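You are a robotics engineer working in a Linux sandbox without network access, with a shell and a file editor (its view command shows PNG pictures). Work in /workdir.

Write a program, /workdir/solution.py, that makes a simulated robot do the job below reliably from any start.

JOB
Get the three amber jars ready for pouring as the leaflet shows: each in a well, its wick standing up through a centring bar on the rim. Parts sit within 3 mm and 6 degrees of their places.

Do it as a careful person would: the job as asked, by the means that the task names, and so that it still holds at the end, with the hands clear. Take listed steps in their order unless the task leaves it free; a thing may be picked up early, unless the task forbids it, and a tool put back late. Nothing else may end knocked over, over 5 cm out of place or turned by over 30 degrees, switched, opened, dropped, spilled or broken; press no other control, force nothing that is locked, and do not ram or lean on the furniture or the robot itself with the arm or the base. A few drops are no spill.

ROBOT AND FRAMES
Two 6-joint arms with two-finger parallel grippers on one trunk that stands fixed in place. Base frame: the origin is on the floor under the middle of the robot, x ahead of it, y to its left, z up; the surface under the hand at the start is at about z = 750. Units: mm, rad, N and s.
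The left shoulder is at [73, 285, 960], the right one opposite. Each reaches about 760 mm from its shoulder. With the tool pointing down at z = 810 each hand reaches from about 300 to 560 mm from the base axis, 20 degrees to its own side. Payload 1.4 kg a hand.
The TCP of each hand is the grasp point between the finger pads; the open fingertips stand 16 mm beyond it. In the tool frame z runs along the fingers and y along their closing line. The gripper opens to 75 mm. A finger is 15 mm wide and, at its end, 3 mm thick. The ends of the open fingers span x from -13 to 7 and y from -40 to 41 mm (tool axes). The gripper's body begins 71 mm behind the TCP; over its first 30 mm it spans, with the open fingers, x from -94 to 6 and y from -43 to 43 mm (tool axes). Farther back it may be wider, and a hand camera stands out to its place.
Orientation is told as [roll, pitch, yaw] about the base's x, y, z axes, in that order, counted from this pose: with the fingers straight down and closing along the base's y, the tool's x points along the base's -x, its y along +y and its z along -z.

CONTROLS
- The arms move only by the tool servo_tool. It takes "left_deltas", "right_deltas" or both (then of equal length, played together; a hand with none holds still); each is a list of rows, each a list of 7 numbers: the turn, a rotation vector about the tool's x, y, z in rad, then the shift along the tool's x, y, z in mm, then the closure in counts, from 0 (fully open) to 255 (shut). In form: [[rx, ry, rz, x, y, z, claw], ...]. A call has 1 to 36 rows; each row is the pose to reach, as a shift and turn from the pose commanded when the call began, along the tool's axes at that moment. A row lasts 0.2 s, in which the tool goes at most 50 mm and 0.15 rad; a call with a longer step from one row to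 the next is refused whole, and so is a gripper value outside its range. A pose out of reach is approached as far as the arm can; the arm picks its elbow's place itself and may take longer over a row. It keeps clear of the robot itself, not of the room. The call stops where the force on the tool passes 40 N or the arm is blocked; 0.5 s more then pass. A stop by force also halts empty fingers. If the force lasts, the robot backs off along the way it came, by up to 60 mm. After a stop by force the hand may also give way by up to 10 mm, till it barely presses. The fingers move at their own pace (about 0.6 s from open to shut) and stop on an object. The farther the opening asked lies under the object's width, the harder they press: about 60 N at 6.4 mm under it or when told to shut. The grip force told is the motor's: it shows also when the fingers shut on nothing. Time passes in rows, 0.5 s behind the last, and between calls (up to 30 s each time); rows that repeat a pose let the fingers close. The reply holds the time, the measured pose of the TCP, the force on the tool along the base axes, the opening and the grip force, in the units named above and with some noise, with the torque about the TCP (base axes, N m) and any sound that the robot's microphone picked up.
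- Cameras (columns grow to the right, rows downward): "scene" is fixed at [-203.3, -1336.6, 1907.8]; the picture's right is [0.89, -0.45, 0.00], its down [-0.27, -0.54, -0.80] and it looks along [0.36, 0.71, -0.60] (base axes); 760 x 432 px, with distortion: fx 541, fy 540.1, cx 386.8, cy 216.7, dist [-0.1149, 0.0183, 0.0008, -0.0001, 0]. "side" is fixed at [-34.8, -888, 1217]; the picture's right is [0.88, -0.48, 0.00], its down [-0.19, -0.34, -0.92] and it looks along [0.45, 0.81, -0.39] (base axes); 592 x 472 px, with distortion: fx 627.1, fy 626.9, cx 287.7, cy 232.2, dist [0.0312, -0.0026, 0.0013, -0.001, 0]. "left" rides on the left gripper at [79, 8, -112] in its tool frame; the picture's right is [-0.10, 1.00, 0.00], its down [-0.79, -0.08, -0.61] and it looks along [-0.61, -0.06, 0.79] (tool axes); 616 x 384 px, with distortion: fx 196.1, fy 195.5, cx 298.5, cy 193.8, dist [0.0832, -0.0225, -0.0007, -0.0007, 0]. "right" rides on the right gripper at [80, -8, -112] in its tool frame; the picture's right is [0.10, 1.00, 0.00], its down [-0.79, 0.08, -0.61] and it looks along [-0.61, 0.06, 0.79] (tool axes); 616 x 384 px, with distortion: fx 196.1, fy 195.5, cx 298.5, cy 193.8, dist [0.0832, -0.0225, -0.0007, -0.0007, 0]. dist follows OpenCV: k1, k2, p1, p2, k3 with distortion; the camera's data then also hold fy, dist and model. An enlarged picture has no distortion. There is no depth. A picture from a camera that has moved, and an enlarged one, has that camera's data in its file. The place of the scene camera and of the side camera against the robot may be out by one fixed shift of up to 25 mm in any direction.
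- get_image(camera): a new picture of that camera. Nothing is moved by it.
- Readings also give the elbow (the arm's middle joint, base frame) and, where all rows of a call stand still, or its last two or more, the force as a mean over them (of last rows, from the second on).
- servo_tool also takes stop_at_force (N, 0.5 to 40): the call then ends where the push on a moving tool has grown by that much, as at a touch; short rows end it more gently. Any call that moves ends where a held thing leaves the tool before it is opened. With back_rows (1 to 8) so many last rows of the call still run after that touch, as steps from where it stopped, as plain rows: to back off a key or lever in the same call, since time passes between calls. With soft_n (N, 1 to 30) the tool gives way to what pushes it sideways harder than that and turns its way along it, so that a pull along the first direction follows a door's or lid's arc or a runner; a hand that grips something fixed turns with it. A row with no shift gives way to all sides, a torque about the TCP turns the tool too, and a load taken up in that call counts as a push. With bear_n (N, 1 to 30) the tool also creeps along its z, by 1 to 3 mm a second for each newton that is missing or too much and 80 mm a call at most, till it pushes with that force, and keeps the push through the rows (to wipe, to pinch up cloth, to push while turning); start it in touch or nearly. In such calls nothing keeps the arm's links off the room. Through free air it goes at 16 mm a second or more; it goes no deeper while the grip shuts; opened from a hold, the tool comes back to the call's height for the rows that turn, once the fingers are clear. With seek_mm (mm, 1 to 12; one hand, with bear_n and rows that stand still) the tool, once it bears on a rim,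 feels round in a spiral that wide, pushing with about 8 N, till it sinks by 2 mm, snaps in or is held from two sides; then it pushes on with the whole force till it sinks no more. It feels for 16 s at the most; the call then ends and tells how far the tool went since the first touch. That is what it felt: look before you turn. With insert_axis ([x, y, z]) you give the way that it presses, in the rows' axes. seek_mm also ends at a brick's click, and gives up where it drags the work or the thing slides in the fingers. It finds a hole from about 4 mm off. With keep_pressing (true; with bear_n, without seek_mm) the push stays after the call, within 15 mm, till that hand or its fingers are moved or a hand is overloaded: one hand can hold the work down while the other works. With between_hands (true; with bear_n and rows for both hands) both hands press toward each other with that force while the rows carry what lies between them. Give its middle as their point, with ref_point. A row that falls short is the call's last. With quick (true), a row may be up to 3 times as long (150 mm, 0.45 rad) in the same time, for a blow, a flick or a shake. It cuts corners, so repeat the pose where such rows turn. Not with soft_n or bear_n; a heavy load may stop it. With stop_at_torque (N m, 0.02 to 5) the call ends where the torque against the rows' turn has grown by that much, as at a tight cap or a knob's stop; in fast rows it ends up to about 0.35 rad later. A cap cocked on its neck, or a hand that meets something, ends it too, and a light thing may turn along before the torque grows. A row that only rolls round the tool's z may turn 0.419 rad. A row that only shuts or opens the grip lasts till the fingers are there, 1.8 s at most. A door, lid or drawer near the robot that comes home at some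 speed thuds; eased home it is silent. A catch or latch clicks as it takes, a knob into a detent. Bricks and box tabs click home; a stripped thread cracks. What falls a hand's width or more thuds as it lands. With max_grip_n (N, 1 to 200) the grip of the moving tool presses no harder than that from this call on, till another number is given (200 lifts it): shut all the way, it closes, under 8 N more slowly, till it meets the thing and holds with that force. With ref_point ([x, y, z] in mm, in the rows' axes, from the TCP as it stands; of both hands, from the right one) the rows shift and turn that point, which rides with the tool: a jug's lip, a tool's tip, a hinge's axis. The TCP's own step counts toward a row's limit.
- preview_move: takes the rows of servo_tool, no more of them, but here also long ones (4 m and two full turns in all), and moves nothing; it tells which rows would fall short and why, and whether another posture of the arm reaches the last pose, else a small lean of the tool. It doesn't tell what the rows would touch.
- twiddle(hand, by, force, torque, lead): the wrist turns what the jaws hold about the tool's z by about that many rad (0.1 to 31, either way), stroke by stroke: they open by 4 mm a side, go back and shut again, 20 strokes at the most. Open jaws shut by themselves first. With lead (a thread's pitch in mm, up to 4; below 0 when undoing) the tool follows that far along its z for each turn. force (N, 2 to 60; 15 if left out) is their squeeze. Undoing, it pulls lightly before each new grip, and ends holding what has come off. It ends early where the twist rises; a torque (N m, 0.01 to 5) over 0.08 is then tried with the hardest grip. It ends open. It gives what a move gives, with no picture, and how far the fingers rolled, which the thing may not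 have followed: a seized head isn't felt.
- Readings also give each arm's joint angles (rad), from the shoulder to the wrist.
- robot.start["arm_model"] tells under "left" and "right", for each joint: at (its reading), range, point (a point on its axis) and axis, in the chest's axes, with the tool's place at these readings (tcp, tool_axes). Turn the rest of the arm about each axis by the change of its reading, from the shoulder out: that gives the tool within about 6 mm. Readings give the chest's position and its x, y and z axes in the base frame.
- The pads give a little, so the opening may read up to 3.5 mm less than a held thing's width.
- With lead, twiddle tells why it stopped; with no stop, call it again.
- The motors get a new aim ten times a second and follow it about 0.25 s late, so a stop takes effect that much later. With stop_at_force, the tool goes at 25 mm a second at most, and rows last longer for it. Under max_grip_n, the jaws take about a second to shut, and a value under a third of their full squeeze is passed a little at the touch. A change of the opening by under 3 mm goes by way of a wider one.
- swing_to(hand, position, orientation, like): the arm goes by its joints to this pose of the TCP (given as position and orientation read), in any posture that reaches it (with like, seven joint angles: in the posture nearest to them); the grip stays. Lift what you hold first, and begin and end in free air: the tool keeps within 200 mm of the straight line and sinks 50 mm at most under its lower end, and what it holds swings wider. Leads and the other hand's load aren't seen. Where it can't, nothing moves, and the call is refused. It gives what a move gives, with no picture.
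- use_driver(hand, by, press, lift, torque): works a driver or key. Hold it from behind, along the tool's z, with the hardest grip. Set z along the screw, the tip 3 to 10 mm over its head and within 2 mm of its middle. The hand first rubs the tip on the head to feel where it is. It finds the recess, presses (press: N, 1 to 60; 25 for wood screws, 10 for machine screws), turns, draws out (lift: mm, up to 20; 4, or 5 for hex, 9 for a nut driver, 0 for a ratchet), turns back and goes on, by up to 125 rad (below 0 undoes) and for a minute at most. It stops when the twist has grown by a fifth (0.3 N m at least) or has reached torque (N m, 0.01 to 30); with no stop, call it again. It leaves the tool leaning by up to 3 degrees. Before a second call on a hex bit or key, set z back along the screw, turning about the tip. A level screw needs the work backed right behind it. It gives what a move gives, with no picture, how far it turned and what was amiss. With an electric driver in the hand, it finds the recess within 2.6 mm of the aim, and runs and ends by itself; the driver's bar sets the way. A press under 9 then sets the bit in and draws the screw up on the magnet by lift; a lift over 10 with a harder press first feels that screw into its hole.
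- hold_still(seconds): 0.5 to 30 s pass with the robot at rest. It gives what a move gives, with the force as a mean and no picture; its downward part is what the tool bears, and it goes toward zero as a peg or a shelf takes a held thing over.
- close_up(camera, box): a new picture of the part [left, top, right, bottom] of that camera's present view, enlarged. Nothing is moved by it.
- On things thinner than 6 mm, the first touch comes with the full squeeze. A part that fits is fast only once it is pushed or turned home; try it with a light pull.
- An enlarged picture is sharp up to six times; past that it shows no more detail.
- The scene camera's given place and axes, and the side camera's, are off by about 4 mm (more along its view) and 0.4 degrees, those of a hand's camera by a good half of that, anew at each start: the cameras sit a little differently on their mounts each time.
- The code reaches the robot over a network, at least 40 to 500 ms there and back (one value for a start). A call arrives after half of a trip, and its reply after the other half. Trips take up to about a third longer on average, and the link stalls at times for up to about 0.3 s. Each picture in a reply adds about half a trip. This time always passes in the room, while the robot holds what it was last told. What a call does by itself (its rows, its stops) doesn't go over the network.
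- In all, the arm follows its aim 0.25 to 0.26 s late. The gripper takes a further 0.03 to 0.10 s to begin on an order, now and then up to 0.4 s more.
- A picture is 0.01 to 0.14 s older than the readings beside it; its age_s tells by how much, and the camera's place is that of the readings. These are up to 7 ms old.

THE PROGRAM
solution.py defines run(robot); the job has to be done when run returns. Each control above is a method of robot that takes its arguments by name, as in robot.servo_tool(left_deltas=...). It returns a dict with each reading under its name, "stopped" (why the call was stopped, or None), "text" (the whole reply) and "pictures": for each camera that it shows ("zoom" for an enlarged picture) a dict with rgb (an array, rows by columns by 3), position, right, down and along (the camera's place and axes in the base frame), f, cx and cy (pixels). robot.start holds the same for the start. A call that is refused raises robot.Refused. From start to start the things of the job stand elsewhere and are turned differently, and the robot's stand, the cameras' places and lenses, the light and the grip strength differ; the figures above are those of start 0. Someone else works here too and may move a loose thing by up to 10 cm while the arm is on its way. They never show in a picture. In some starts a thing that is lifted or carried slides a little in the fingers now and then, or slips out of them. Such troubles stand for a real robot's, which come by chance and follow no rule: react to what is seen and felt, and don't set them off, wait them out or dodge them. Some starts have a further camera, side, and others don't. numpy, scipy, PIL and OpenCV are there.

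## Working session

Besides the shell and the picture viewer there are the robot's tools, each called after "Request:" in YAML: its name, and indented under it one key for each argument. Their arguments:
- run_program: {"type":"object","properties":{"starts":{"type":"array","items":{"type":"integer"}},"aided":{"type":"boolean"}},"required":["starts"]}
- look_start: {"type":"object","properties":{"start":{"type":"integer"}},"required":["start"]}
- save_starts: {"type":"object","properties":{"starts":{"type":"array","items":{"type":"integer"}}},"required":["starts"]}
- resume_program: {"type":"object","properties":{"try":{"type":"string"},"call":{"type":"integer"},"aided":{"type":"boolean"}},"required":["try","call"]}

Start 0 reads:
t: 0.0
left_position: [273.0, 7.3, 973.7]
left_orientation: [-0.009, -0.004, -0.005]
left_contact_force: [-0.3, 0.3, -0.2]
left_wrist_torque: [0.01, -0.02, -0.03]
left_opening: 74.9
left_grasp_force: 0.0
left_joint angles: [0.85, 0.456, 0.0, 1.288, 1.391, 1.567, 0.845]
left_elbow: [150.1, 198.1, 1197.0]
right_position: [325.8, -297.4, 1003.4]
right_orientation: [0.007, -0.005, 0.005]
right_contact_force: [-0.6, -0.5, 0.6]
right_wrist_torque: [-0.01, 0.02, 0.03]
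right_opening: 74.9
right_grasp_force: 0.0
right_joint angles: [0.005, 0.141, 0.0, 1.58, 1.414, 1.564, 0.0]
right_elbow: [116.9, -300.0, 1221.1]
chest position: [0.0, 0.1, 959.9]
chest axes: [[1.0, -0.0004, 0.0], [0.0004, 1.0, 0.0], [0.0, 0.0, 1.0]]
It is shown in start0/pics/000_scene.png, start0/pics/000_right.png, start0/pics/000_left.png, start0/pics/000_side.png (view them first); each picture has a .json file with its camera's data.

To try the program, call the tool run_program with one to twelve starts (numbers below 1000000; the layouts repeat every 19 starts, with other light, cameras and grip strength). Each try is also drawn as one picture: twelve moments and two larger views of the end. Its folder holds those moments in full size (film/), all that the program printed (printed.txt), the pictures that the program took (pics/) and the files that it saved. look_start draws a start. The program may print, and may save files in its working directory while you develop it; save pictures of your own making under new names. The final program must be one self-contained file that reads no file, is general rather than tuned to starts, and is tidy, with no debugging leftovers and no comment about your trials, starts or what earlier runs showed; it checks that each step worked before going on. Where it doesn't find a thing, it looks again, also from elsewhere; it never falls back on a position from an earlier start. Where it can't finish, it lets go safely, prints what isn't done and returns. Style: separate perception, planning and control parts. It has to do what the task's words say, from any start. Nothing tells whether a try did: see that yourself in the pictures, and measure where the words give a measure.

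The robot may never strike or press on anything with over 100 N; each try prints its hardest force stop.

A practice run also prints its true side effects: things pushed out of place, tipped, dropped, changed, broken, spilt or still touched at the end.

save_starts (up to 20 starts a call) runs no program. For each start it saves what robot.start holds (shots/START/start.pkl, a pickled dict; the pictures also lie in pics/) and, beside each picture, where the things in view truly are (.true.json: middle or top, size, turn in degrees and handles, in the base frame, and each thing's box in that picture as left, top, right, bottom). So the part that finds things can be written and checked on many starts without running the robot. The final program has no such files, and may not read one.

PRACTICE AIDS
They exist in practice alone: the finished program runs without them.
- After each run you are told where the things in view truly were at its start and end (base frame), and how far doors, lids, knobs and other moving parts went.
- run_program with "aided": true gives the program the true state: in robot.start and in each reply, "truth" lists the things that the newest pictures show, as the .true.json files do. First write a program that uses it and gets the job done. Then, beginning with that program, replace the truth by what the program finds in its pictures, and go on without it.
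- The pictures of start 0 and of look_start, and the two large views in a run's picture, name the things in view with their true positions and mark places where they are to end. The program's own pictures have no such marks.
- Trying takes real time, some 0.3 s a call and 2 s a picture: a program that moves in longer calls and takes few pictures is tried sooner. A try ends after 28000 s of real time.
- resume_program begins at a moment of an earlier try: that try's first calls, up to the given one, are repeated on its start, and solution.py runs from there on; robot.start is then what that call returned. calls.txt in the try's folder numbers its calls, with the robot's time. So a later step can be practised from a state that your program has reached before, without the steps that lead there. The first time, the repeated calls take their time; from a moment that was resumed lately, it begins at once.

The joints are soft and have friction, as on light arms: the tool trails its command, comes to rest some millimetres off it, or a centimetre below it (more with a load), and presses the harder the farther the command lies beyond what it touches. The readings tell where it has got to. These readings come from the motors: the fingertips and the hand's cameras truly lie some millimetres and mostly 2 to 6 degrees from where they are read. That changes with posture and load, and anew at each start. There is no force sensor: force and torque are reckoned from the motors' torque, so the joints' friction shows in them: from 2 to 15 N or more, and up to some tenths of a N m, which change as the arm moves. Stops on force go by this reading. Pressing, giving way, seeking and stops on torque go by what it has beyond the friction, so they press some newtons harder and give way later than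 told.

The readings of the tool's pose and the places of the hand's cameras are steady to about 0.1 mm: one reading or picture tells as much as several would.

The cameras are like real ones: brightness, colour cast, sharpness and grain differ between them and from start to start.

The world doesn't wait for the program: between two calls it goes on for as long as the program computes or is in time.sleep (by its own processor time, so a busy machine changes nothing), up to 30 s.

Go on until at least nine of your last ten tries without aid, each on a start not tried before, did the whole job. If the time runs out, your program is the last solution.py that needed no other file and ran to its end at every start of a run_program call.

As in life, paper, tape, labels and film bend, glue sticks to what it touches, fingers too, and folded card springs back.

```bash
cd /workdir; ls -laR . | head -50; cat start0/pics/*.json; nproc; free -g
```

```text
.:
total 16
drwxr-xr-x  4 agent agent 4096 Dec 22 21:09 .
drwxr-xr-x 22 root  root  4096 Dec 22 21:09 ..
drwxr-xr-x  2 agent agent 4096 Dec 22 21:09 pics
drwxr-xr-x  3 agent agent 4096 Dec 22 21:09 start0

./pics:
total 8
drwxr-xr-x 2 agent agent 4096 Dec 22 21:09 .
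drwxr-xr-x 4 agent agent 4096 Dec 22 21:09 ..

./start0:
total 12
drwxr-xr-x 3 agent agent 4096 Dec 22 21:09 .
drwxr-xr-x 4 agent agent 4096 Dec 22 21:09 ..
drwxr-xr-x 2 agent agent 4096 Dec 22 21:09 pics

./start0/pics:
total 1312
drwxr-xr-x 2 agent agent   4096 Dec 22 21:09 .
drwxr-xr-x 3 agent agent   4096 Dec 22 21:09 ..
-rw-r--r-- 1 agent agent    277 Jan  1  1970 000_left.json
-rw-r--r-- 1 agent agent 264440 Jan  1  1970 000_left.png
-rw-r--r-- 1 agent agent    277 Jan  1  1970 000_right.json
-rw-r--r-- 1 agent agent 287953 Jan  1  1970 000_right.png
-rw-r--r-- 1 agent agent    277 Jan  1  1970 000_scene.json
-rw-r--r-- 1 agent agent 413251 Jan  1  1970 000_scene.png
-rw-r--r-- 1 agent agent    275 Jan  1  1970 000_side.json
-rw-r--r-- 1 agent agent 344714 Jan  1  1970 000_side.png
{"position": [192.4, 16.4, 1085.1], "right": [0.1014, 0.9948, -0.0084], "down": [0.7854, -0.0749, 0.6145], "along": [0.6107, -0.0689, -0.7889], "f": 196.1, "cx": 298.5, "cy": 193.8, "fy": 195.5, "dist": [0.0832, -0.0225, -0.0007, -0.0007, 0], "model": "radial", "age_s": 0.022}{"position": [246.4, -305.6, 1114.6], "right": [-0.1028, 0.9947, 0.0057], "down": [0.7835, 0.0775, 0.6166], "along": [0.6129, 0.0679, -0.7873], "f": 196.1, "cx": 298.5, "cy": 193.8, "fy": 195.5, "dist": [0.0832, -0.0225, -0.0007, -0.0007, 0], "model": "radial", "age_s": 0.029}{"position": [-203.3, -1336.6, 1907.8], "right": [0.8936, -0.4489, 0.0], "down": [-0.2708, -0.5391, -0.7975], "along": [0.358, 0.7127, -0.6033], "f": 541.0, "cx": 386.8, "cy": 216.7, "fy": 540.1, "dist": [-0.1149, 0.0183, 0.0008, -0.0001, 0], "model": "radial", "age_s": 0.125}{"position": [-34.8, -888.0, 1217.0], "right": [0.8757, -0.4828, 0.0], "down": [-0.1865, -0.3383, -0.9224], "along": [0.4453, 0.8077, -0.3863], "f": 627.1, "cx": 287.7, "cy":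 232.2, "fy": 626.9, "dist": [0.0312, -0.0026, 0.0013, -0.001, 0], "model": "radial", "age_s": 0.082}2
               total        used        free      shared  buff/cache   available
Mem:               3           0           3           0           0           3
Swap:              0           0           0
```

View /workdir/start0/pics/000_scene.png

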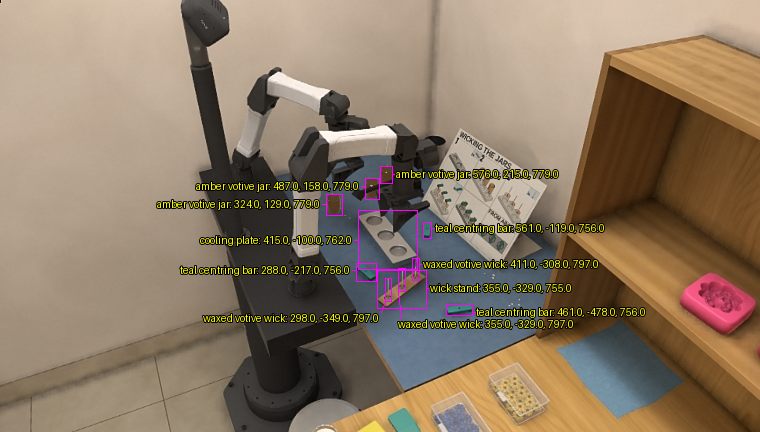

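View /workdir/start0/pics/000_right.png

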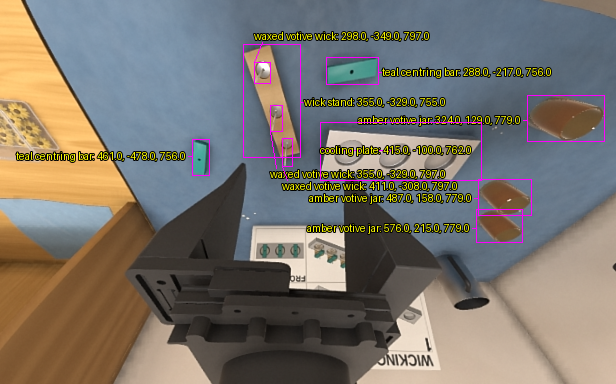

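View /workdir/start0/pics/000_left.png

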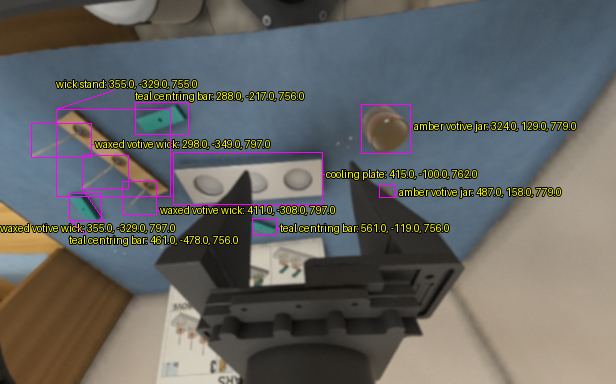

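View /workdir/start0/pics/000_side.png

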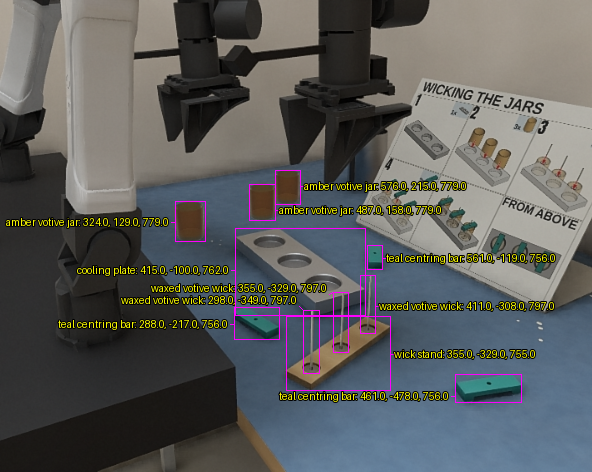

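Request:
save_starts:
  starts: [0,1,2,3,4,5,6,7,8,9,10,11,12,13,14,15,16,17,18]

```text
shots/0: start.pkl, pics/000_scene.true.json, pics/000_right.true.json, pics/000_left.true.json, pics/000_side.true.json
shots/1: start.pkl, pics/000_scene.true.json, pics/000_right.true.json, pics/000_left.true.json, pics/000_side.true.json
shots/2: start.pkl, pics/000_scene.true.json, pics/000_right.true.json, pics/000_left.true.json, pics/000_side.true.json
shots/3: start.pkl, pics/000_scene.true.json, pics/000_right.true.json, pics/000_left.true.json, pics/000_side.true.json
shots/4: start.pkl, pics/000_scene.true.json, pics/000_right.true.json, pics/000_left.true.json, pics/000_side.true.json
shots/5: start.pkl, pics/000_scene.true.json, pics/000_right.true.json, pics/000_left.true.json, pics/000_side.true.json
shots/6: start.pkl, pics/000_scene.true.json, pics/000_right.true.json, pics/000_left.true.json, pics/000_side.true.json
shots/7: start.pkl, pics/000_scene.true.json, pics/000_right.true.json, pics/000_left.true.json, pics/000_side.true.json
shots/8: start.pkl, pics/000_scene.true.json, pics/000_right.true.json, pics/000_left.true.json, pics/000_side.true.json
shots/9: start.pkl, pics/000_scene.true.json, pics/000_right.true.json, pics/000_left.true.json, pics/000_side.true.json
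shots/10: start.pkl, pics/000_scene.true.json, pics/000_right.true.json, pics/000_left.true.json, pics/000_side.true.json
shots/11: start.pkl, pics/000_scene.true.json, pics/000_right.true.json, pics/000_left.true.json, pics/000_side.true.json
shots/12: start.pkl, pics/000_scene.true.json, pics/000_right.true.json, pics/000_left.true.json, pics/000_side.true.json
shots/13: start.pkl, pics/000_scene.true.json, pics/000_right.true.json, pics/000_left.true.json, pics/000_side.true.json
shots/14: start.pkl, pics/000_scene.true.json, pics/000_right.true.json, pics/000_left.true.json, pics/000_side.true.json
shots/15: start.pkl, pics/000_scene.true.json, pics/000_right.true.json, pics/000_left.true.json, pics/000_side.true.json
shots/16: start.pkl, pics/000_scene.true.json, pics/000_right.true.json, pics/000_left.true.json, pics/000_side.true.json
shots/17: start.pkl, pics/000_scene.true.json, pics/000_right.true.json, pics/000_left.true.json, pics/000_side.true.json
shots/18: start.pkl, pics/000_scene.true.json, pics/000_right.true.json, pics/000_left.true.json, pics/000_side.true.json
```

```bash
cd /workdir; cat > solution.py <<'E'
import numpy as np
from PIL import Image
def run(robot):
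    s=robot.start
    for k,v in s.items():
        if k!='pictures': print(k,v)
    for k,v in s['pictures'].items(): print(k,{a:b for a,b in v.items() if a!='rgb'})
    for i,(c,b) in enumerate([('side',[360,70,592,300]),('side',[370,150,490,260]),('side',[470,180,590,290]),('side',[440,100,590,210]),('side',[280,260,400,390]),('side',[445,360,535,420]),('side',[230,215,370,320]),('side',[165,160,310,250])]):
        r=robot.close_up(camera=c,box=b)
        print(r['text'])
        p=r['pictures']['zoom']
        print({a:b for a,b in p.items() if a!='rgb'},p['rgb'].shape)
E
```

```text
(no output)
```

Request:
run_program:
  starts: [0]
  aided: true

```text
start 0: the program ran to its end; ended at 1 s after 8 calls; force stops 0; side effects: none; picture: runs/002_start0/film.png
truly, at the start (base frame, mm): amber votive jar middle [487.0, 158.0, 779.0], turned 60.0 degrees; waxed votive wick middle [298.0, -349.0, 797.0], turned -70.0 degrees; teal centring bar middle [288.0, -217.0, 756.0], turned 103.0 degrees; amber votive jar middle [324.0, 129.0, 779.0], turned 97.0 degrees; waxed votive wick middle [355.0, -329.0, 797.0], turned -70.0 degrees; teal centring bar middle [561.0, -119.0, 756.0], turned 56.0 degrees; amber votive jar middle [576.0, 215.0, 779.0], turned -39.0 degrees; waxed votive wick middle [411.0, -308.0, 797.0], turned -70.0 degrees; teal centring bar middle [461.0, -478.0, 756.0], turned -15.0 degrees; wick stand middle [355.0, -329.0, 755.0], turned -70.0 degrees; cooling plate middle [415.0, -100.0, 762.0], turned -90.0 degrees
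truly, at the end (base frame, mm): amber votive jar middle [487.0, 158.0, 779.0], turned 60.0 degrees; waxed votive wick middle [298.0, -349.0, 797.0], turned -70.0 degrees; teal centring bar middle [288.0, -217.0, 756.0], turned 103.0 degrees; amber votive jar middle [324.0, 129.0, 779.0], turned 97.0 degrees; waxed votive wick middle [355.0, -329.0, 797.0], turned -70.0 degrees; teal centring bar middle [561.0, -119.0, 756.0], turned 56.0 degrees; amber votive jar middle [576.0, 215.0, 779.0], turned -39.0 degrees; waxed votive wick middle [411.0, -308.0, 797.0], turned -70.0 degrees; teal centring bar middle [461.0, -478.0, 756.0], turned -15.0 degrees; wick stand middle [355.0, -329.0, 755.0], turned -70.0 degrees; cooling plate middle [415.0, -100.0, 762.0], turned -90.0 degrees
x': 287.7, 'cy': 232.2, 'fy': 626.9, 'dist': array([ 0.0312, -0.0026,  0.0013, -0.001 ,  0.    ]), 'model': 'radial', 'age_s': 0.082}
2.07 times; it has an f, cx and cy of its own
{'position': array([ -34.8, -888. , 1217. ]), 'right': array([ 0.8757, -0.4828,  0.    ]), 'down': array([-0.1865, -0.3383, -0.9224]), 'along': array([ 0.4453,  0.8077, -0.3863]), 'f': 1299.7, 'cx': -41.2, 'cy': 335.7, 'age_s': 0.095} (476, 592, 3)
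4.33 times; it has an f, cx and cy of its own
{'position': array([ -34.8, -888. , 1217. ]), 'right': array([ 0.8757, -0.4828,  0.    ]), 'down': array([-0.1865, -0.3383, -0.9224]), 'along': array([ 0.4453,  0.8077, -0.3863]), 'f': 2715.1, 'cx': -319.2, 'cy': 355.7, 'age_s': 0.083} (476, 592, 3)
4.34 times; it has an f, cx and cy of its own
{'position': array([ -34.8, -888. , 1217. ]), 'right': array([ 0.8757, -0.4828,  0.    ]), 'down': array([-0.1865, -0.3383, -0.9224]), 'along': array([ 0.4453,  0.8077, -0.3863]), 'f': 2719.2, 'cx': -732.6, 'cy': 226.3, 'age_s': 0.116} (476, 592, 3)
3.98 times; it has an f, cx and cy of its own
{'position': array([ -34.8, -888. , 1217. ]), 'right': array([ 0.8757, -0.4828,  0.    ]), 'down': array([-0.1865, -0.3383, -0.9224]), 'along': array([ 0.4453,  0.8077, -0.3863]), 'f': 2498.6, 'cx': -606.0, 'cy': 545.4, 'age_s': 0.094} (476, 592, 3)
3.67 times; it has an f, cx and cy of its own
{'position': array([ -34.8, -888. , 1217. ]), 'right': array([ 0.8757, -0.4828,  0.    ]), 'down': array([-0.1865, -0.3383, -0.9224]), 'along': array([ 0.4453,  0.8077, -0.3863]), 'f': 2303.2, 'cx': 104.0, 'cy': -101.9, 'age_s': 0.061} (476, 592, 3)
6.62 times; it has an f, cx and cy of its own
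{'position': array([ -34.8, -888. , 1217. ]), 'right': array([ 0.8757, -0.4828,  0.    ]), 'down': array([-0.1865, -0.3383, -0.9224]), 'along': array([ 0.4453,  0.8077, -0.3863]), 'f': 4152.8, 'cx': -1037.3, 'cy': -800.9, 'age_s': 0.078} (476, 592, 3)
4.23 times; it has an f, cx and cy of its own
{'position': array([ -34.8, -888. , 1217. ]), 'right': array([ 0.8757, -0.4828,  0.    ]), 'down': array([-0.1865, -0.3383, -0.9224]), 'along': array([ 0.4453,  0.8077, -0.3863]), 'f': 2652.7, 'cx': 243.9, 'cy': 88.8, 'age_s': 0.112} (476, 592, 3)
4.09 times; it has an f, cx and cy of its own
{'position': array([ -34.8, -888. , 1217. ]), 'right': array([ 0.8757, -0.4828,  0.    ]), 'down': array([-0.1865, -0.3383, -0.9224]), 'along': array([ 0.4453,  0.8077, -0.3863]), 'f': 2563.1, 'cx': 500.6, 'cy': 349.2, 'age_s': 0.089} (476, 592, 3)
```

```bash
cd /workdir; ls -R runs/002_start0 shots/0; head -c 9000 runs/002_start0/printed.txt; cat runs/002_start0/calls.txt; echo; cat shots/0/pics/000_side.true.json
```

```text
runs/002_start0:
calls.txt
film
film.png
pics
printed.txt
solution.py

runs/002_start0/film:
00_0s.png
01_0s.png
02_0s.png
03_0s.png
04_0s.png
05_0s.png
06_1s.png
07_1s.png
08_1s.png
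09_1s.png
10_1s.png
11_1s.png

runs/002_start0/pics:
000_left.json
000_left.png
000_right.json
000_right.png
000_scene.json
000_scene.png
000_side.json
000_side.png
001_zoom.json
001_zoom.png
002_zoom.json
002_zoom.png
003_zoom.json
003_zoom.png
004_zoom.json
004_zoom.png
005_zoom.json
005_zoom.png
006_zoom.json
006_zoom.png
007_zoom.json
007_zoom.png
008_zoom.json
008_zoom.png

shots/0:
pics
start.pkl

shots/0/pics:
000_left.json
000_left.png
000_left.true.json
000_right.json
000_right.png
000_right.true.json
000_scene.json
000_scene.png
000_scene.true.json
000_side.json
000_side.png
000_side.true.json
stopped None
text t: 0.0
left_position: [273.0, 7.3, 973.7]
left_orientation: [-0.009, -0.004, -0.005]
left_contact_force: [-0.3, 0.3, -0.2]
left_wrist_torque: [0.01, -0.02, -0.03]
left_opening: 74.9
left_grasp_force: 0.0
left_joint angles: [0.85, 0.456, 0.0, 1.288, 1.391, 1.567, 0.845]
left_elbow: [150.1, 198.1, 1197.0]
right_position: [325.8, -297.4, 1003.4]
right_orientation: [0.007, -0.005, 0.005]
right_contact_force: [-0.6, -0.5, 0.6]
right_wrist_torque: [-0.01, 0.02, 0.03]
right_opening: 74.9
right_grasp_force: 0.0
right_joint angles: [0.005, 0.141, 0.0, 1.58, 1.414, 1.564, 0.0]
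right_elbow: [116.9, -300.0, 1221.1]
chest position: [0.0, 0.1, 959.9]
chest axes: [[1.0, -0.0004, 0.0], [0.0004, 1.0, 0.0], [0.0, 0.0, 1.0]]
t 0.0
left_position [273.0, 7.3, 973.7]
left_orientation [-0.009, -0.004, -0.005]
left_contact_force [-0.3, 0.3, -0.2]
left_wrist_torque [0.01, -0.02, -0.03]
left_opening 74.9
left_grasp_force 0.0
left_joint angles [0.85, 0.456, 0.0, 1.288, 1.391, 1.567, 0.845]
left_elbow [150.1, 198.1, 1197.0]
right_position [325.8, -297.4, 1003.4]
right_orientation [0.007, -0.005, 0.005]
right_contact_force [-0.6, -0.5, 0.6]
right_wrist_torque [-0.01, 0.02, 0.03]
right_opening 74.9
right_grasp_force 0.0
right_joint angles [0.005, 0.141, 0.0, 1.58, 1.414, 1.564, 0.0]
right_elbow [116.9, -300.0, 1221.1]
chest position [0.0, 0.1, 959.9]
chest axes [[1.0, -0.0004, 0.0], [0.0004, 1.0, 0.0], [0.0, 0.0, 1.0]]
truth [{'name': 'amber votive jar', 'centre': [487.0, 158.0, 779.0], 'size': [52.0, 52.0, 58.0], 'yaw': 60.0, 'tilt': 0, 'foot_top_z': [750.0, 808.0]}, {'name': 'waxed votive wick', 'centre': [298.0, -349.0, 797.0], 'size': [20.0, 20.0, 83.0], 'yaw': -70.0, 'tilt': 0, 'foot_top_z': [756.0, 839.0]}, {'name': 'teal centring bar', 'centre': [288.0, -217.0, 756.0], 'size': [72.0, 22.0, 12.0], 'yaw': 103.0, 'tilt': 0, 'foot_top_z': [750.0, 762.0]}, {'name': 'amber votive jar', 'centre': [324.0, 129.0, 779.0], 'size': [52.0, 52.0, 58.0], 'yaw': 97.0, 'tilt': 0, 'foot_top_z': [750.0, 808.0]}, {'name': 'waxed votive wick', 'centre': [355.0, -329.0, 797.0], 'size': [20.0, 20.0, 83.0], 'yaw': -70.0, 'tilt': 0, 'foot_top_z': [756.0, 839.0]}, {'name': 'teal centring bar', 'centre': [561.0, -119.0, 756.0], 'size': [72.0, 22.0, 12.0], 'yaw': 56.0, 'tilt': 0, 'foot_top_z': [750.0, 762.0]}, {'name': 'amber votive jar', 'centre': [576.0, 215.0, 779.0], 'size': [52.0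, 52.0, 58.0], 'yaw': -39.0, 'tilt': 0, 'foot_top_z': [750.0, 808.0]}, {'name': 'waxed votive wick', 'centre': [411.0, -308.0, 797.0], 'size': [20.0, 20.0, 83.0], 'yaw': -70.0, 'tilt': 0, 'foot_top_z': [756.0, 839.0]}, {'name': 'teal centring bar', 'centre': [461.0, -478.0, 756.0], 'size': [72.0, 22.0, 12.0], 'yaw': -15.0, 'tilt': 0, 'foot_top_z': [750.0, 762.0]}, {'name': 'wick stand', 'centre': [355.0, -329.0, 755.0], 'size': [40.0, 170.0, 10.0], 'yaw': -70.0, 'tilt': 0, 'foot_top_z': [750.0, 760.0]}, {'name': 'cooling plate', 'centre': [415.0, -100.0, 762.0], 'size': [270.0, 85.0, 24.0], 'yaw': -90.0, 'tilt': 0, 'foot_top_z': [750.0, 774.0]}]
arm_model {'left': {'at': [0.84945, 0.45501, 0.0, 1.28805, 1.3905, 1.56783, 0.84544], 'range': [[-2.58309, 3.01942], [-1.53589, 2.05949], [0.0, 0.0], [0.03491, 3.05433], [-1.53589, 1.53589], [0.03491, 3.10669], [-2.05949, 2.05949]], 'point': [[60.0, 300.0, -40.9], [73.2, 285.0, 0.0], [73.2, 285.0, 0.0], [149.8, 197.8, 237.1], [316.0, 8.8, 254.2], [342.5, -21.2, 180.5], [316.5, 8.1, 144.9]], 'axis': [[0.0, 0.0, -1.0], [0.751, 0.6603, 0.0], [0.0, 0.0, 0.0], [0.751, 0.6603, 0.0], [0.751, 0.6603, 0.0], [0.6603, -0.7509, 0.0079], [-0.0029, 0.0079, 1.0]], 'slides': [False, False, False, False, False, False, False], 'tcp': [272.9, 7.3, 13.8], 'tool_axes': [[-1.0, 0.004, -0.0029], [0.0041, 1.0, -0.0079], [0.0029, -0.0079, -1.0]]}, 'right': {'at': [0.00524, 0.14155, 0.0, 1.5797, 1.41441, 1.56364, -0.00017], 'range': [[-2.58309, 3.01942], [-1.53589, 2.05949], [0.0, 0.0], [0.03491, 3.05433], [-1.53589, 1.53589], [0.03491, 3.10669], [-2.05949, 2.05949]], 'point': [[60.0, -300.0, -40.9], [80.0, -299.9, 0.0], [80.0, -299.9, 0.0], [117.3, -299.7, 261.4], [368.5, -298.3, 283.9], [408.4, -298.2, 210.2], [369.1, -298.1, 174.6]], 'axis': [[0.0, 0.0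, 1.0], [-0.0053, 1.0, 0.0], [0.0, 0.0, 0.0], [-0.0053, 1.0, 0.0], [-0.0053, 1.0, 0.0], [-1.0, -0.0053, -0.0058], [0.0057, 0.0072, -1.0]], 'slides': [False, False, False, False, False, False, False], 'tcp': [325.9, -297.4, 43.4], 'tool_axes': [[-1.0, -0.0054, -0.0058], [-0.0055, 1.0, 0.0071], [0.0057, 0.0072, -1.0]]}}
scene {'position': array([ -203.3, -1336.6,  1907.8]), 'right': array([ 0.8936, -0.4489,  0.    ]), 'down': array([-0.2708, -0.5391, -0.7975]), 'along': array([ 0.358 ,  0.7127, -0.6033]), 'f': 541.0, 'cx': 386.8, 'cy': 216.7, 'fy': 540.1, 'dist': array([-1.149e-01,  1.830e-02,  8.000e-04, -1.000e-04,  0.000e+00]), 'model': 'radial', 'age_s': 0.125}
right {'position': array([ 246.4, -305.6, 1114.6]), 'right': array([-0.1028,  0.9947,  0.0057]), 'down': array([0.7835, 0.0775, 0.6166]), 'along': array([ 0.6129,  0.0679, -0.7873]), 'f': 196.1, 'cx': 298.5, 'cy': 193.8, 'fy': 195.5, 'dist': array([ 0.0832, -0.0225, -0.0007, -0.0007,  0.    ]), 'model': 'radial', 'age_s': 0.029}
left {'position': array([ 192.4,   16.4, 1085.1]), 'right': array([ 0.1014,  0.9948, -0.0084]), 'down': array([ 0.7854, -0.0749,  0.6145]), 'along': array([ 0.6107, -0.0689, -0.7889]), 'f': 196.1, 'cx': 298.5, 'cy': 193.8, 'fy': 195.5, 'dist': array([ 0.0832, -0.0225, -0.0007, -0.0007,  0.    ]), 'model': 'radial', 'age_s': 0.022}
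side {'position': array([ -34.8, -888. , 1217. ]), 'right': array([ 0.8757, -0.4828,  0.    ]), 'down': array([-0.1865, -0.3383, -0.9224]), 'along': array([ 0.4453,  0.8077, -0.3863]), 'f': 627.1, 'cx': 287.7, 'cy': 232.2, 'fy': 626.9, 'dist': array([ 0.0312, -0.0026,  0.0013, -0.001 ,  0.    ]), 'model': 'radial', 'age_s': 0.082}
2.07 times; it has an f, cx and cy of its own
{'position': array([ -34.8, -888. , 1217. ]), 'right': array([ 0.8757, -0.4828,  0.    ]), 'down': array([-0.1865, -0.3383, -0.9224]), 'along': array([ 0.4453,  0.8077, -0.3863]), 'f': 1299.7, 'cx': -41.2, 'cy': 335.7, 'age_s': 0.095} (476, 592, 3)
4.33 times; it has an f, cx and cy of its own
{'position': array([ -34.8, -888. , 1217. ]), 'right': array([ 0.8757, -0.4828,  0.    ]), 'down': array([-0.1865, -0.3383, -0.9224]), 'along': array([ 0.4453,  0.8077, -0.3863]), 'f': 2715.1, 'cx': -319.2, 'cy': 355.7, 'age_s': 0.083} (476, 592, 3)
4.34 times; it has an f, cx and cy of its own
{'position': array([ -34.8, -888. , 1217. ]), 'right': array([ 0.8757, -0.4828,  0.    ]), 'down': array([-0.1865, -0.3383, -0.9224]), 'along': array([ 0.4453,  0.8077, -0.3863]), 'f': 2719.2, 'cx': -732.6, 'cy': 226.3, 'age_s': 0.116} (476, 592, 3)
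3.98 times; it has an f, cx and cy of its own
{'position': array([ -34.8, -888. , 1217. ]), 'right': array([ 0.8757, -0.4828,  0.    ]), 'down': array([-0.1865, -0.3383, -0.9224]), 'along': array([ 0.4453,  0.8077, -0.3863]), 'f': 2498.6, 'cx': -606.0, 'cy': 545.4, 'age_s': 0.094} (476, 592, 3)
3.67 times; it has an f, cx and cy of its own
{'position': array([ -34.8, -888. , 1217. ]), 'right': array([ 0.8757, -0.4828,  0.    ]), 'down': array([-0.1865, -0.3383, -0.9224]), 'along': array([ 0.4453,  0.8077, -0.3863]), 'f': 2303.2, 'cx': 104.0, 'cy': -101.9, 'age_s': 0.061} (476, 592, 3)
6.62 times; it has an f, cx and cy of its own
{'position': array([ -34.8, -888. , 1217. ]), 'right': array([ 0.8757, -0.4828,  0.    ]), 'down': array([-0.1865, -0.3383, -0.9224]), 'along': array([ 0.4453,  0.8077, -0.3863]), 'f': 4152.8, 'cx': -1037.3, 'cy': -800.9, 'age_s': 0.078} (476, 592, 3)
4.23 times; it has an f, cx and cy of its own
{'position': array([ -34.8, -888. , 1217. ]), 'right': array([ 0.8757, -0.4828,  0.    ]), 'down': array([-0.1865, -0.3383, -0.9224]), 'along': array([ 0.4453,  0.8077, -0.3863]), 'f': 2652.7, 'cx': 243.9, 'cy': 88.8, 'age_s': 0.112} (476, 592, 3)
4.09 times; it has an f, cx and cy of its own
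{'position': array([ -34.8, -888. , 1217. ]), 'right': array([ 0.8757, -0.4828,  0.    ]), 'down': array([-0.1865, -0.3383, -0.9224]), 'along': array([ 0.4453,  0.8077, -0.3863]), 'f': 2563.1, 'cx': 500.6, 'cy': 349.2, 'age_s': 0.089} (476, 592, 3)
1 0.1 s close_up
2 0.2 s close_up
3 0.3 s close_up
4 0.4 s close_up
5 0.5 s close_up
6 0.7 s close_up
7 0.8 s close_up
8 0.9 s close_up

{"time_s": 0.0, "things": [{"name": "amber votive jar", "centre": [487.0, 158.0, 779.0], "size": [52.0, 52.0, 58.0], "yaw": 60.0, "tilt": 0, "foot_top_z": [750.0, 808.0], "box": [249, 184, 275, 220]}, {"name": "waxed votive wick", "centre": [298.0, -349.0, 797.0], "size": [20.0, 20.0, 83.0], "yaw": -70.0, "tilt": 0, "foot_top_z": [756.0, 839.0], "box": [303, 310, 319, 373]}, {"name": "teal centring bar", "centre": [288.0, -217.0, 756.0], "size": [72.0, 22.0, 12.0], "yaw": 103.0, "tilt": 0, "foot_top_z": [750.0, 762.0], "box": [234, 307, 279, 339]}, {"name": "amber votive jar", "centre": [324.0, 129.0, 779.0], "size": [52.0, 52.0, 58.0], "yaw": 97.0, "tilt": 0, "foot_top_z": [750.0, 808.0], "box": [175, 201, 205, 241]}, {"name": "waxed votive wick", "centre": [355.0, -329.0, 797.0], "size": [20.0, 20.0, 83.0], "yaw": -70.0, "tilt": 0, "foot_top_z": [756.0, 839.0], "box": [333, 292, 348, 352]}, {"name": "teal centring bar", "centre": [561.0, -119.0, 756.0], "size": [72.0, 22.0, 12.0], "yaw": 56.0, "tilt": 0, "foot_top_z": [750.0, 762.0], "box": [367, 245, 382, 269]}, {"name": "amber votive jar", "centre": [576.0, 215.0, 779.0], "size": [52.0, 52.0, 58.0], "yaw": -39.0, "tilt": 0, "foot_top_z": [750.0, 808.0], "box": [275, 170, 300, 204]}, {"name": "waxed votive wick", "centre": [411.0, -308.0, 797.0], "size": [20.0, 20.0, 83.0], "yaw": -70.0, "tilt": 0, "foot_top_z": [756.0, 839.0], "box": [360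, 275, 375, 333]}, {"name": "teal centring bar", "centre": [461.0, -478.0, 756.0], "size": [72.0, 22.0, 12.0], "yaw": -15.0, "tilt": 0, "foot_top_z": [750.0, 762.0], "box": [455, 374, 521, 402]}, {"name": "wick stand", "centre": [355.0, -329.0, 755.0], "size": [40.0, 170.0, 10.0], "yaw": -70.0, "tilt": 0, "foot_top_z": [750.0, 760.0], "box": [286, 316, 390, 390]}, {"name": "cooling plate", "centre": [415.0, -100.0, 762.0], "size": [270.0, 85.0, 24.0], "yaw": -90.0, "tilt": 0, "foot_top_z": [750.0, 774.0], "box": [235, 228, 365, 315]}]}
```

```bash
cd /workdir; cat > mont.py <<'E'
import sys
from PIL import Image
def mont(files,out,cols=2,scale=1.0):
    ims=[Image.open(f).convert('RGB') if isinstance(f,str) else Image.fromarray(f) for f in files]
    ims=[i.resize((int(i.width*scale),int(i.height*scale)),Image.LANCZOS) if scale!=1 else i for i in ims]
    w=max(i.width for i in ims);h=max(i.height for i in ims)
    rows=(len(ims)+cols-1)//cols
    m=Image.new('RGB',(w*cols,h*rows))
    for k,i in enumerate(ims): m.paste(i,((k%cols)*w,(k//cols)*h))
    m.save(out)
if __name__=='__main__':
    mont(sys.argv[4:],sys.argv[1],int(sys.argv[2]),float(sys.argv[3]))
E
python mont.py pics/a.png 2 1 runs/002_start0/pics/00[1-4]_zoom.png;python mont.py pics/b.png 2 1 runs/002_start0/pics/00[5-8]_zoom.png
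```

```text
(no output)
```

View /workdir/pics/a.png

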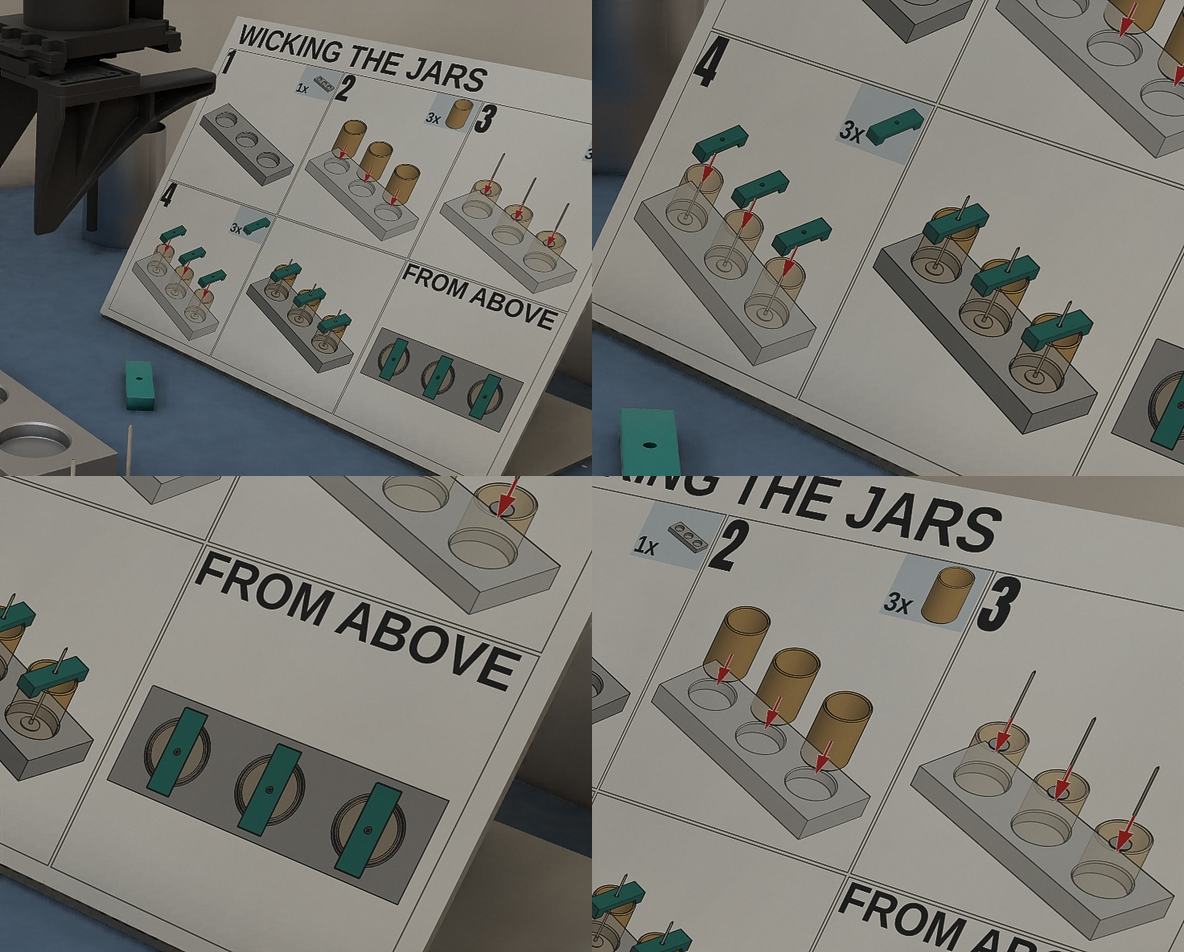

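View /workdir/pics/b.png

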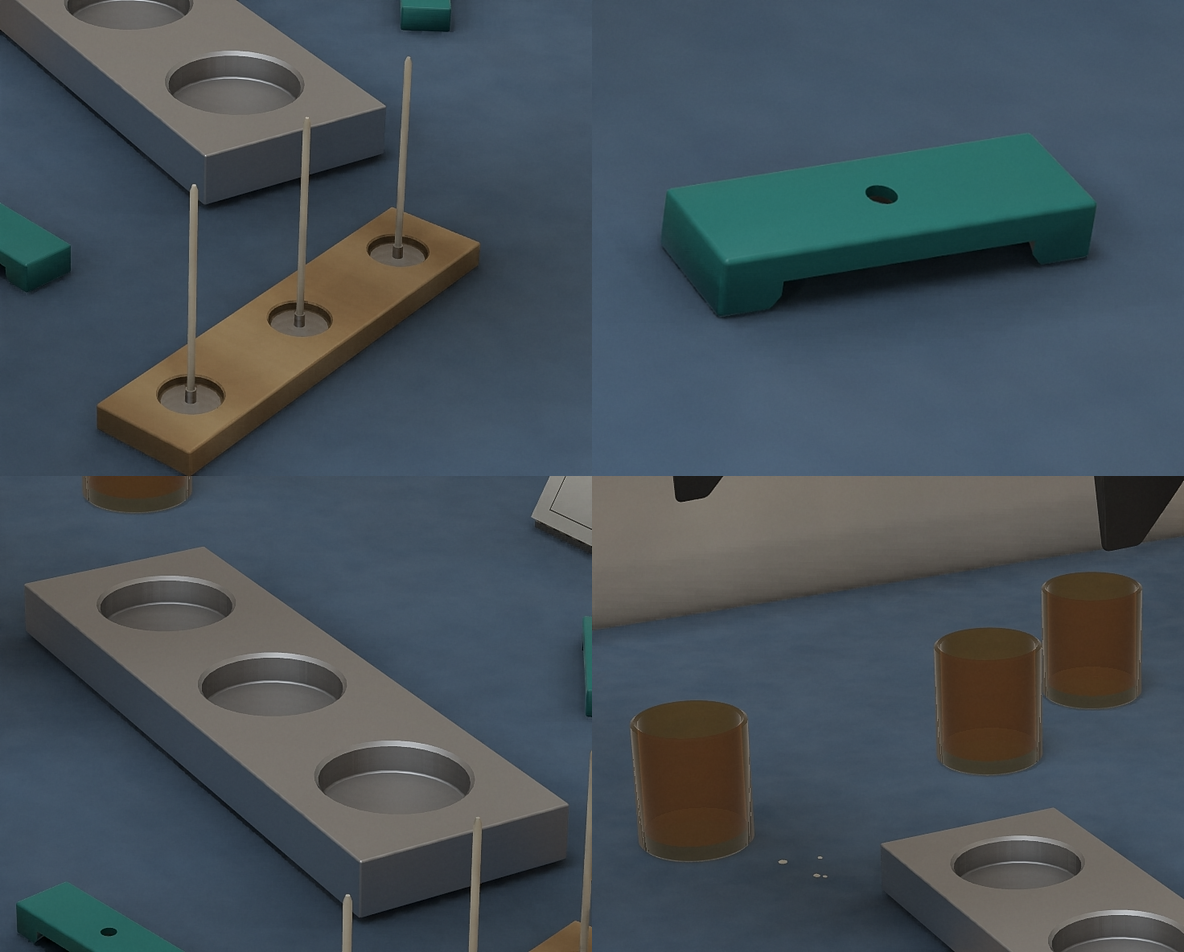

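```bash
cd /workdir; cat > lay.py <<'E'
import json,glob,pickle,numpy as np
def truth(s):
    T={}
    for f in glob.glob(f'shots/{s}/pics/*.true.json'):
        for t in json.load(open(f))['things']:
            T[(t['name'],tuple(t['centre']))]=t
    return [T[k] for k in sorted(T)]
if __name__=='__main__':
  for s in range(19):
    d=pickle.load(open(f'shots/{s}/start.pkl','rb'))
    print(s,d['left_position'],d['right_position'],d['chest position'],list(d['pictures']))
    by={}
    for t in truth(s): by.setdefault(t['name'],[]).append(t)
    for n,ts in by.items():
        print('   ',n[-10:],ts[0]['size'],ts[0]['foot_top_z'],[(int(t['centre'][0]),int(t['centre'][1]),int(t['yaw'])) for t in ts])
E
python lay.py; python mont.py pics/a.png 3 0.8 shots/{1..9}/pics/000_scene.png; python -c "import matplotlib; print(matplotlib.__version__)"; python -c "import cv2,scipy,numpy,sys;print(cv2.__version__,scipy.__version__,numpy.__version__,sys.version)"
```

```text
0 [273.0, 7.3, 973.7] [325.8, -297.4, 1003.4] [0.0, 0.1, 959.9] ['scene', 'right', 'left', 'side']
    votive jar [52.0, 52.0, 58.0] [750.0, 808.0] [(324, 129, 97), (487, 158, 60), (576, 215, -39)]
    ling plate [270.0, 85.0, 24.0] [750.0, 774.0] [(415, -100, -90)]
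    ntring bar [72.0, 22.0, 12.0] [750.0, 762.0] [(288, -217, 103), (461, -478, -15), (561, -119, 56)]
    otive wick [20.0, 20.0, 83.0] [756.0, 839.0] [(298, -349, -70), (355, -329, -70), (411, -308, -70)]
    wick stand [40.0, 170.0, 10.0] [750.0, 760.0] [(355, -329, -70)]
1 [262.7, 82.8, 1021.7] [326.4, -220.8, 997.0] [0.0, -0.1, 960.1] ['scene', 'right', 'left', 'side']
    votive jar [52.0, 52.0, 58.0] [750.0, 808.0] [(415, 240, -153), (564, 276, 87), (625, 158, 141)]
    ling plate [270.0, 85.0, 24.0] [750.0, 774.0] [(515, -50, -90)]
    ntring bar [72.0, 22.0, 12.0] [750.0, 762.0] [(391, -95, 139), (475, -221, 169), (643, -124, -24)]
    otive wick [20.0, 20.0, 83.0] [756.0, 839.0] [(456, -312, -78), (514, -300, -78), (573, -287, -78)]
    wick stand [40.0, 170.0, 10.0] [750.0, 760.0] [(514, -300, -78)]
2 [271.8, 38.8, 973.2] [295.8, -153.6, 972.9] [0.0, -0.0, 960.1] ['scene', 'right', 'left', 'side']
    votive jar [52.0, 52.0, 58.0] [750.0, 808.0] [(350, 166, -6), (504, 225, -95), (535, -20, 52)]
    ling plate [270.0, 85.0, 24.0] [750.0, 774.0] [(415, -100, -90)]
    leaflet [420.0, 193.0, 265.0] [750.0, 1015.0] [(711, -124, -90)]
    ntring bar [72.0, 22.0, 12.0] [750.0, 762.0] [(279, -31, -5), (283, -345, -96), (431, -458, -46)]
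    otive wick [20.0, 20.0, 83.0] [756.0, 839.0] [(359, -318, -78), (417, -305, -78), (476, -293, -78)]
    wick stand [40.0, 170.0, 10.0] [750.0, 760.0] [(417, -305, -78)]
3 [267.8, 58.6, 972.6] [227.7, -498.2, 1007.0] [-0.0, 0.0, 959.9] ['scene', 'right', 'left', 'side']
    votive jar [52.0, 52.0, 58.0] [750.0, 808.0] [(408, 117, -161), (566, 238, -130), (627, -155, -89)]
    ied flower [28.0, 27.0, 5.0] [754.0, 759.0] [(332, -755, -132), (360, -755, -150)]
    ling plate [270.0, 85.0, 24.0] [750.0, 774.0] [(515, -100, -90)]
    jar candle [63.0, 63.0, 68.0] [750.0, 818.0] [(60, -715, 180)]
    ax scraper [75.0, 50.0, 7.0] [750.0, 757.0] [(250, -730, -85)]
    ntring bar [72.0, 22.0, 12.0] [750.0, 762.0] [(390, -108, -111), (600, -322, -139), (674, -245, 81)]
    otive wick [20.0, 20.0, 83.0] [756.0, 839.0] [(408, -344, -68), (464, -322, -68), (520, -299, -68)]
    wick stand [40.0, 170.0, 10.0] [750.0, 760.0] [(464, -322, -68)]
4.12.0 1.16.1 2.3.5 3.13.15 (main, Aug  5 2026, 12:25:43) [GCC 15.3.0]Traceback (most recent call last):
  File "/workdir/lay.py", line 15, in <module>
    print('   ',n[-10:],ts[0]['size'],ts[0]['foot_top_z'],[(int(t['centre'][0]),int(t['centre'][1]),int(t['yaw'])) for t in ts])
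                        ~~~~~^^^^^^^^
KeyError: 'size'
Traceback (most recent call last):
  File "<string>", line 1, in <module>
    import matplotlib; print(matplotlib.__version__)
    ^^^^^^^^^^^^^^^^^
ModuleNotFoundError: No module named 'matplotlib'
```

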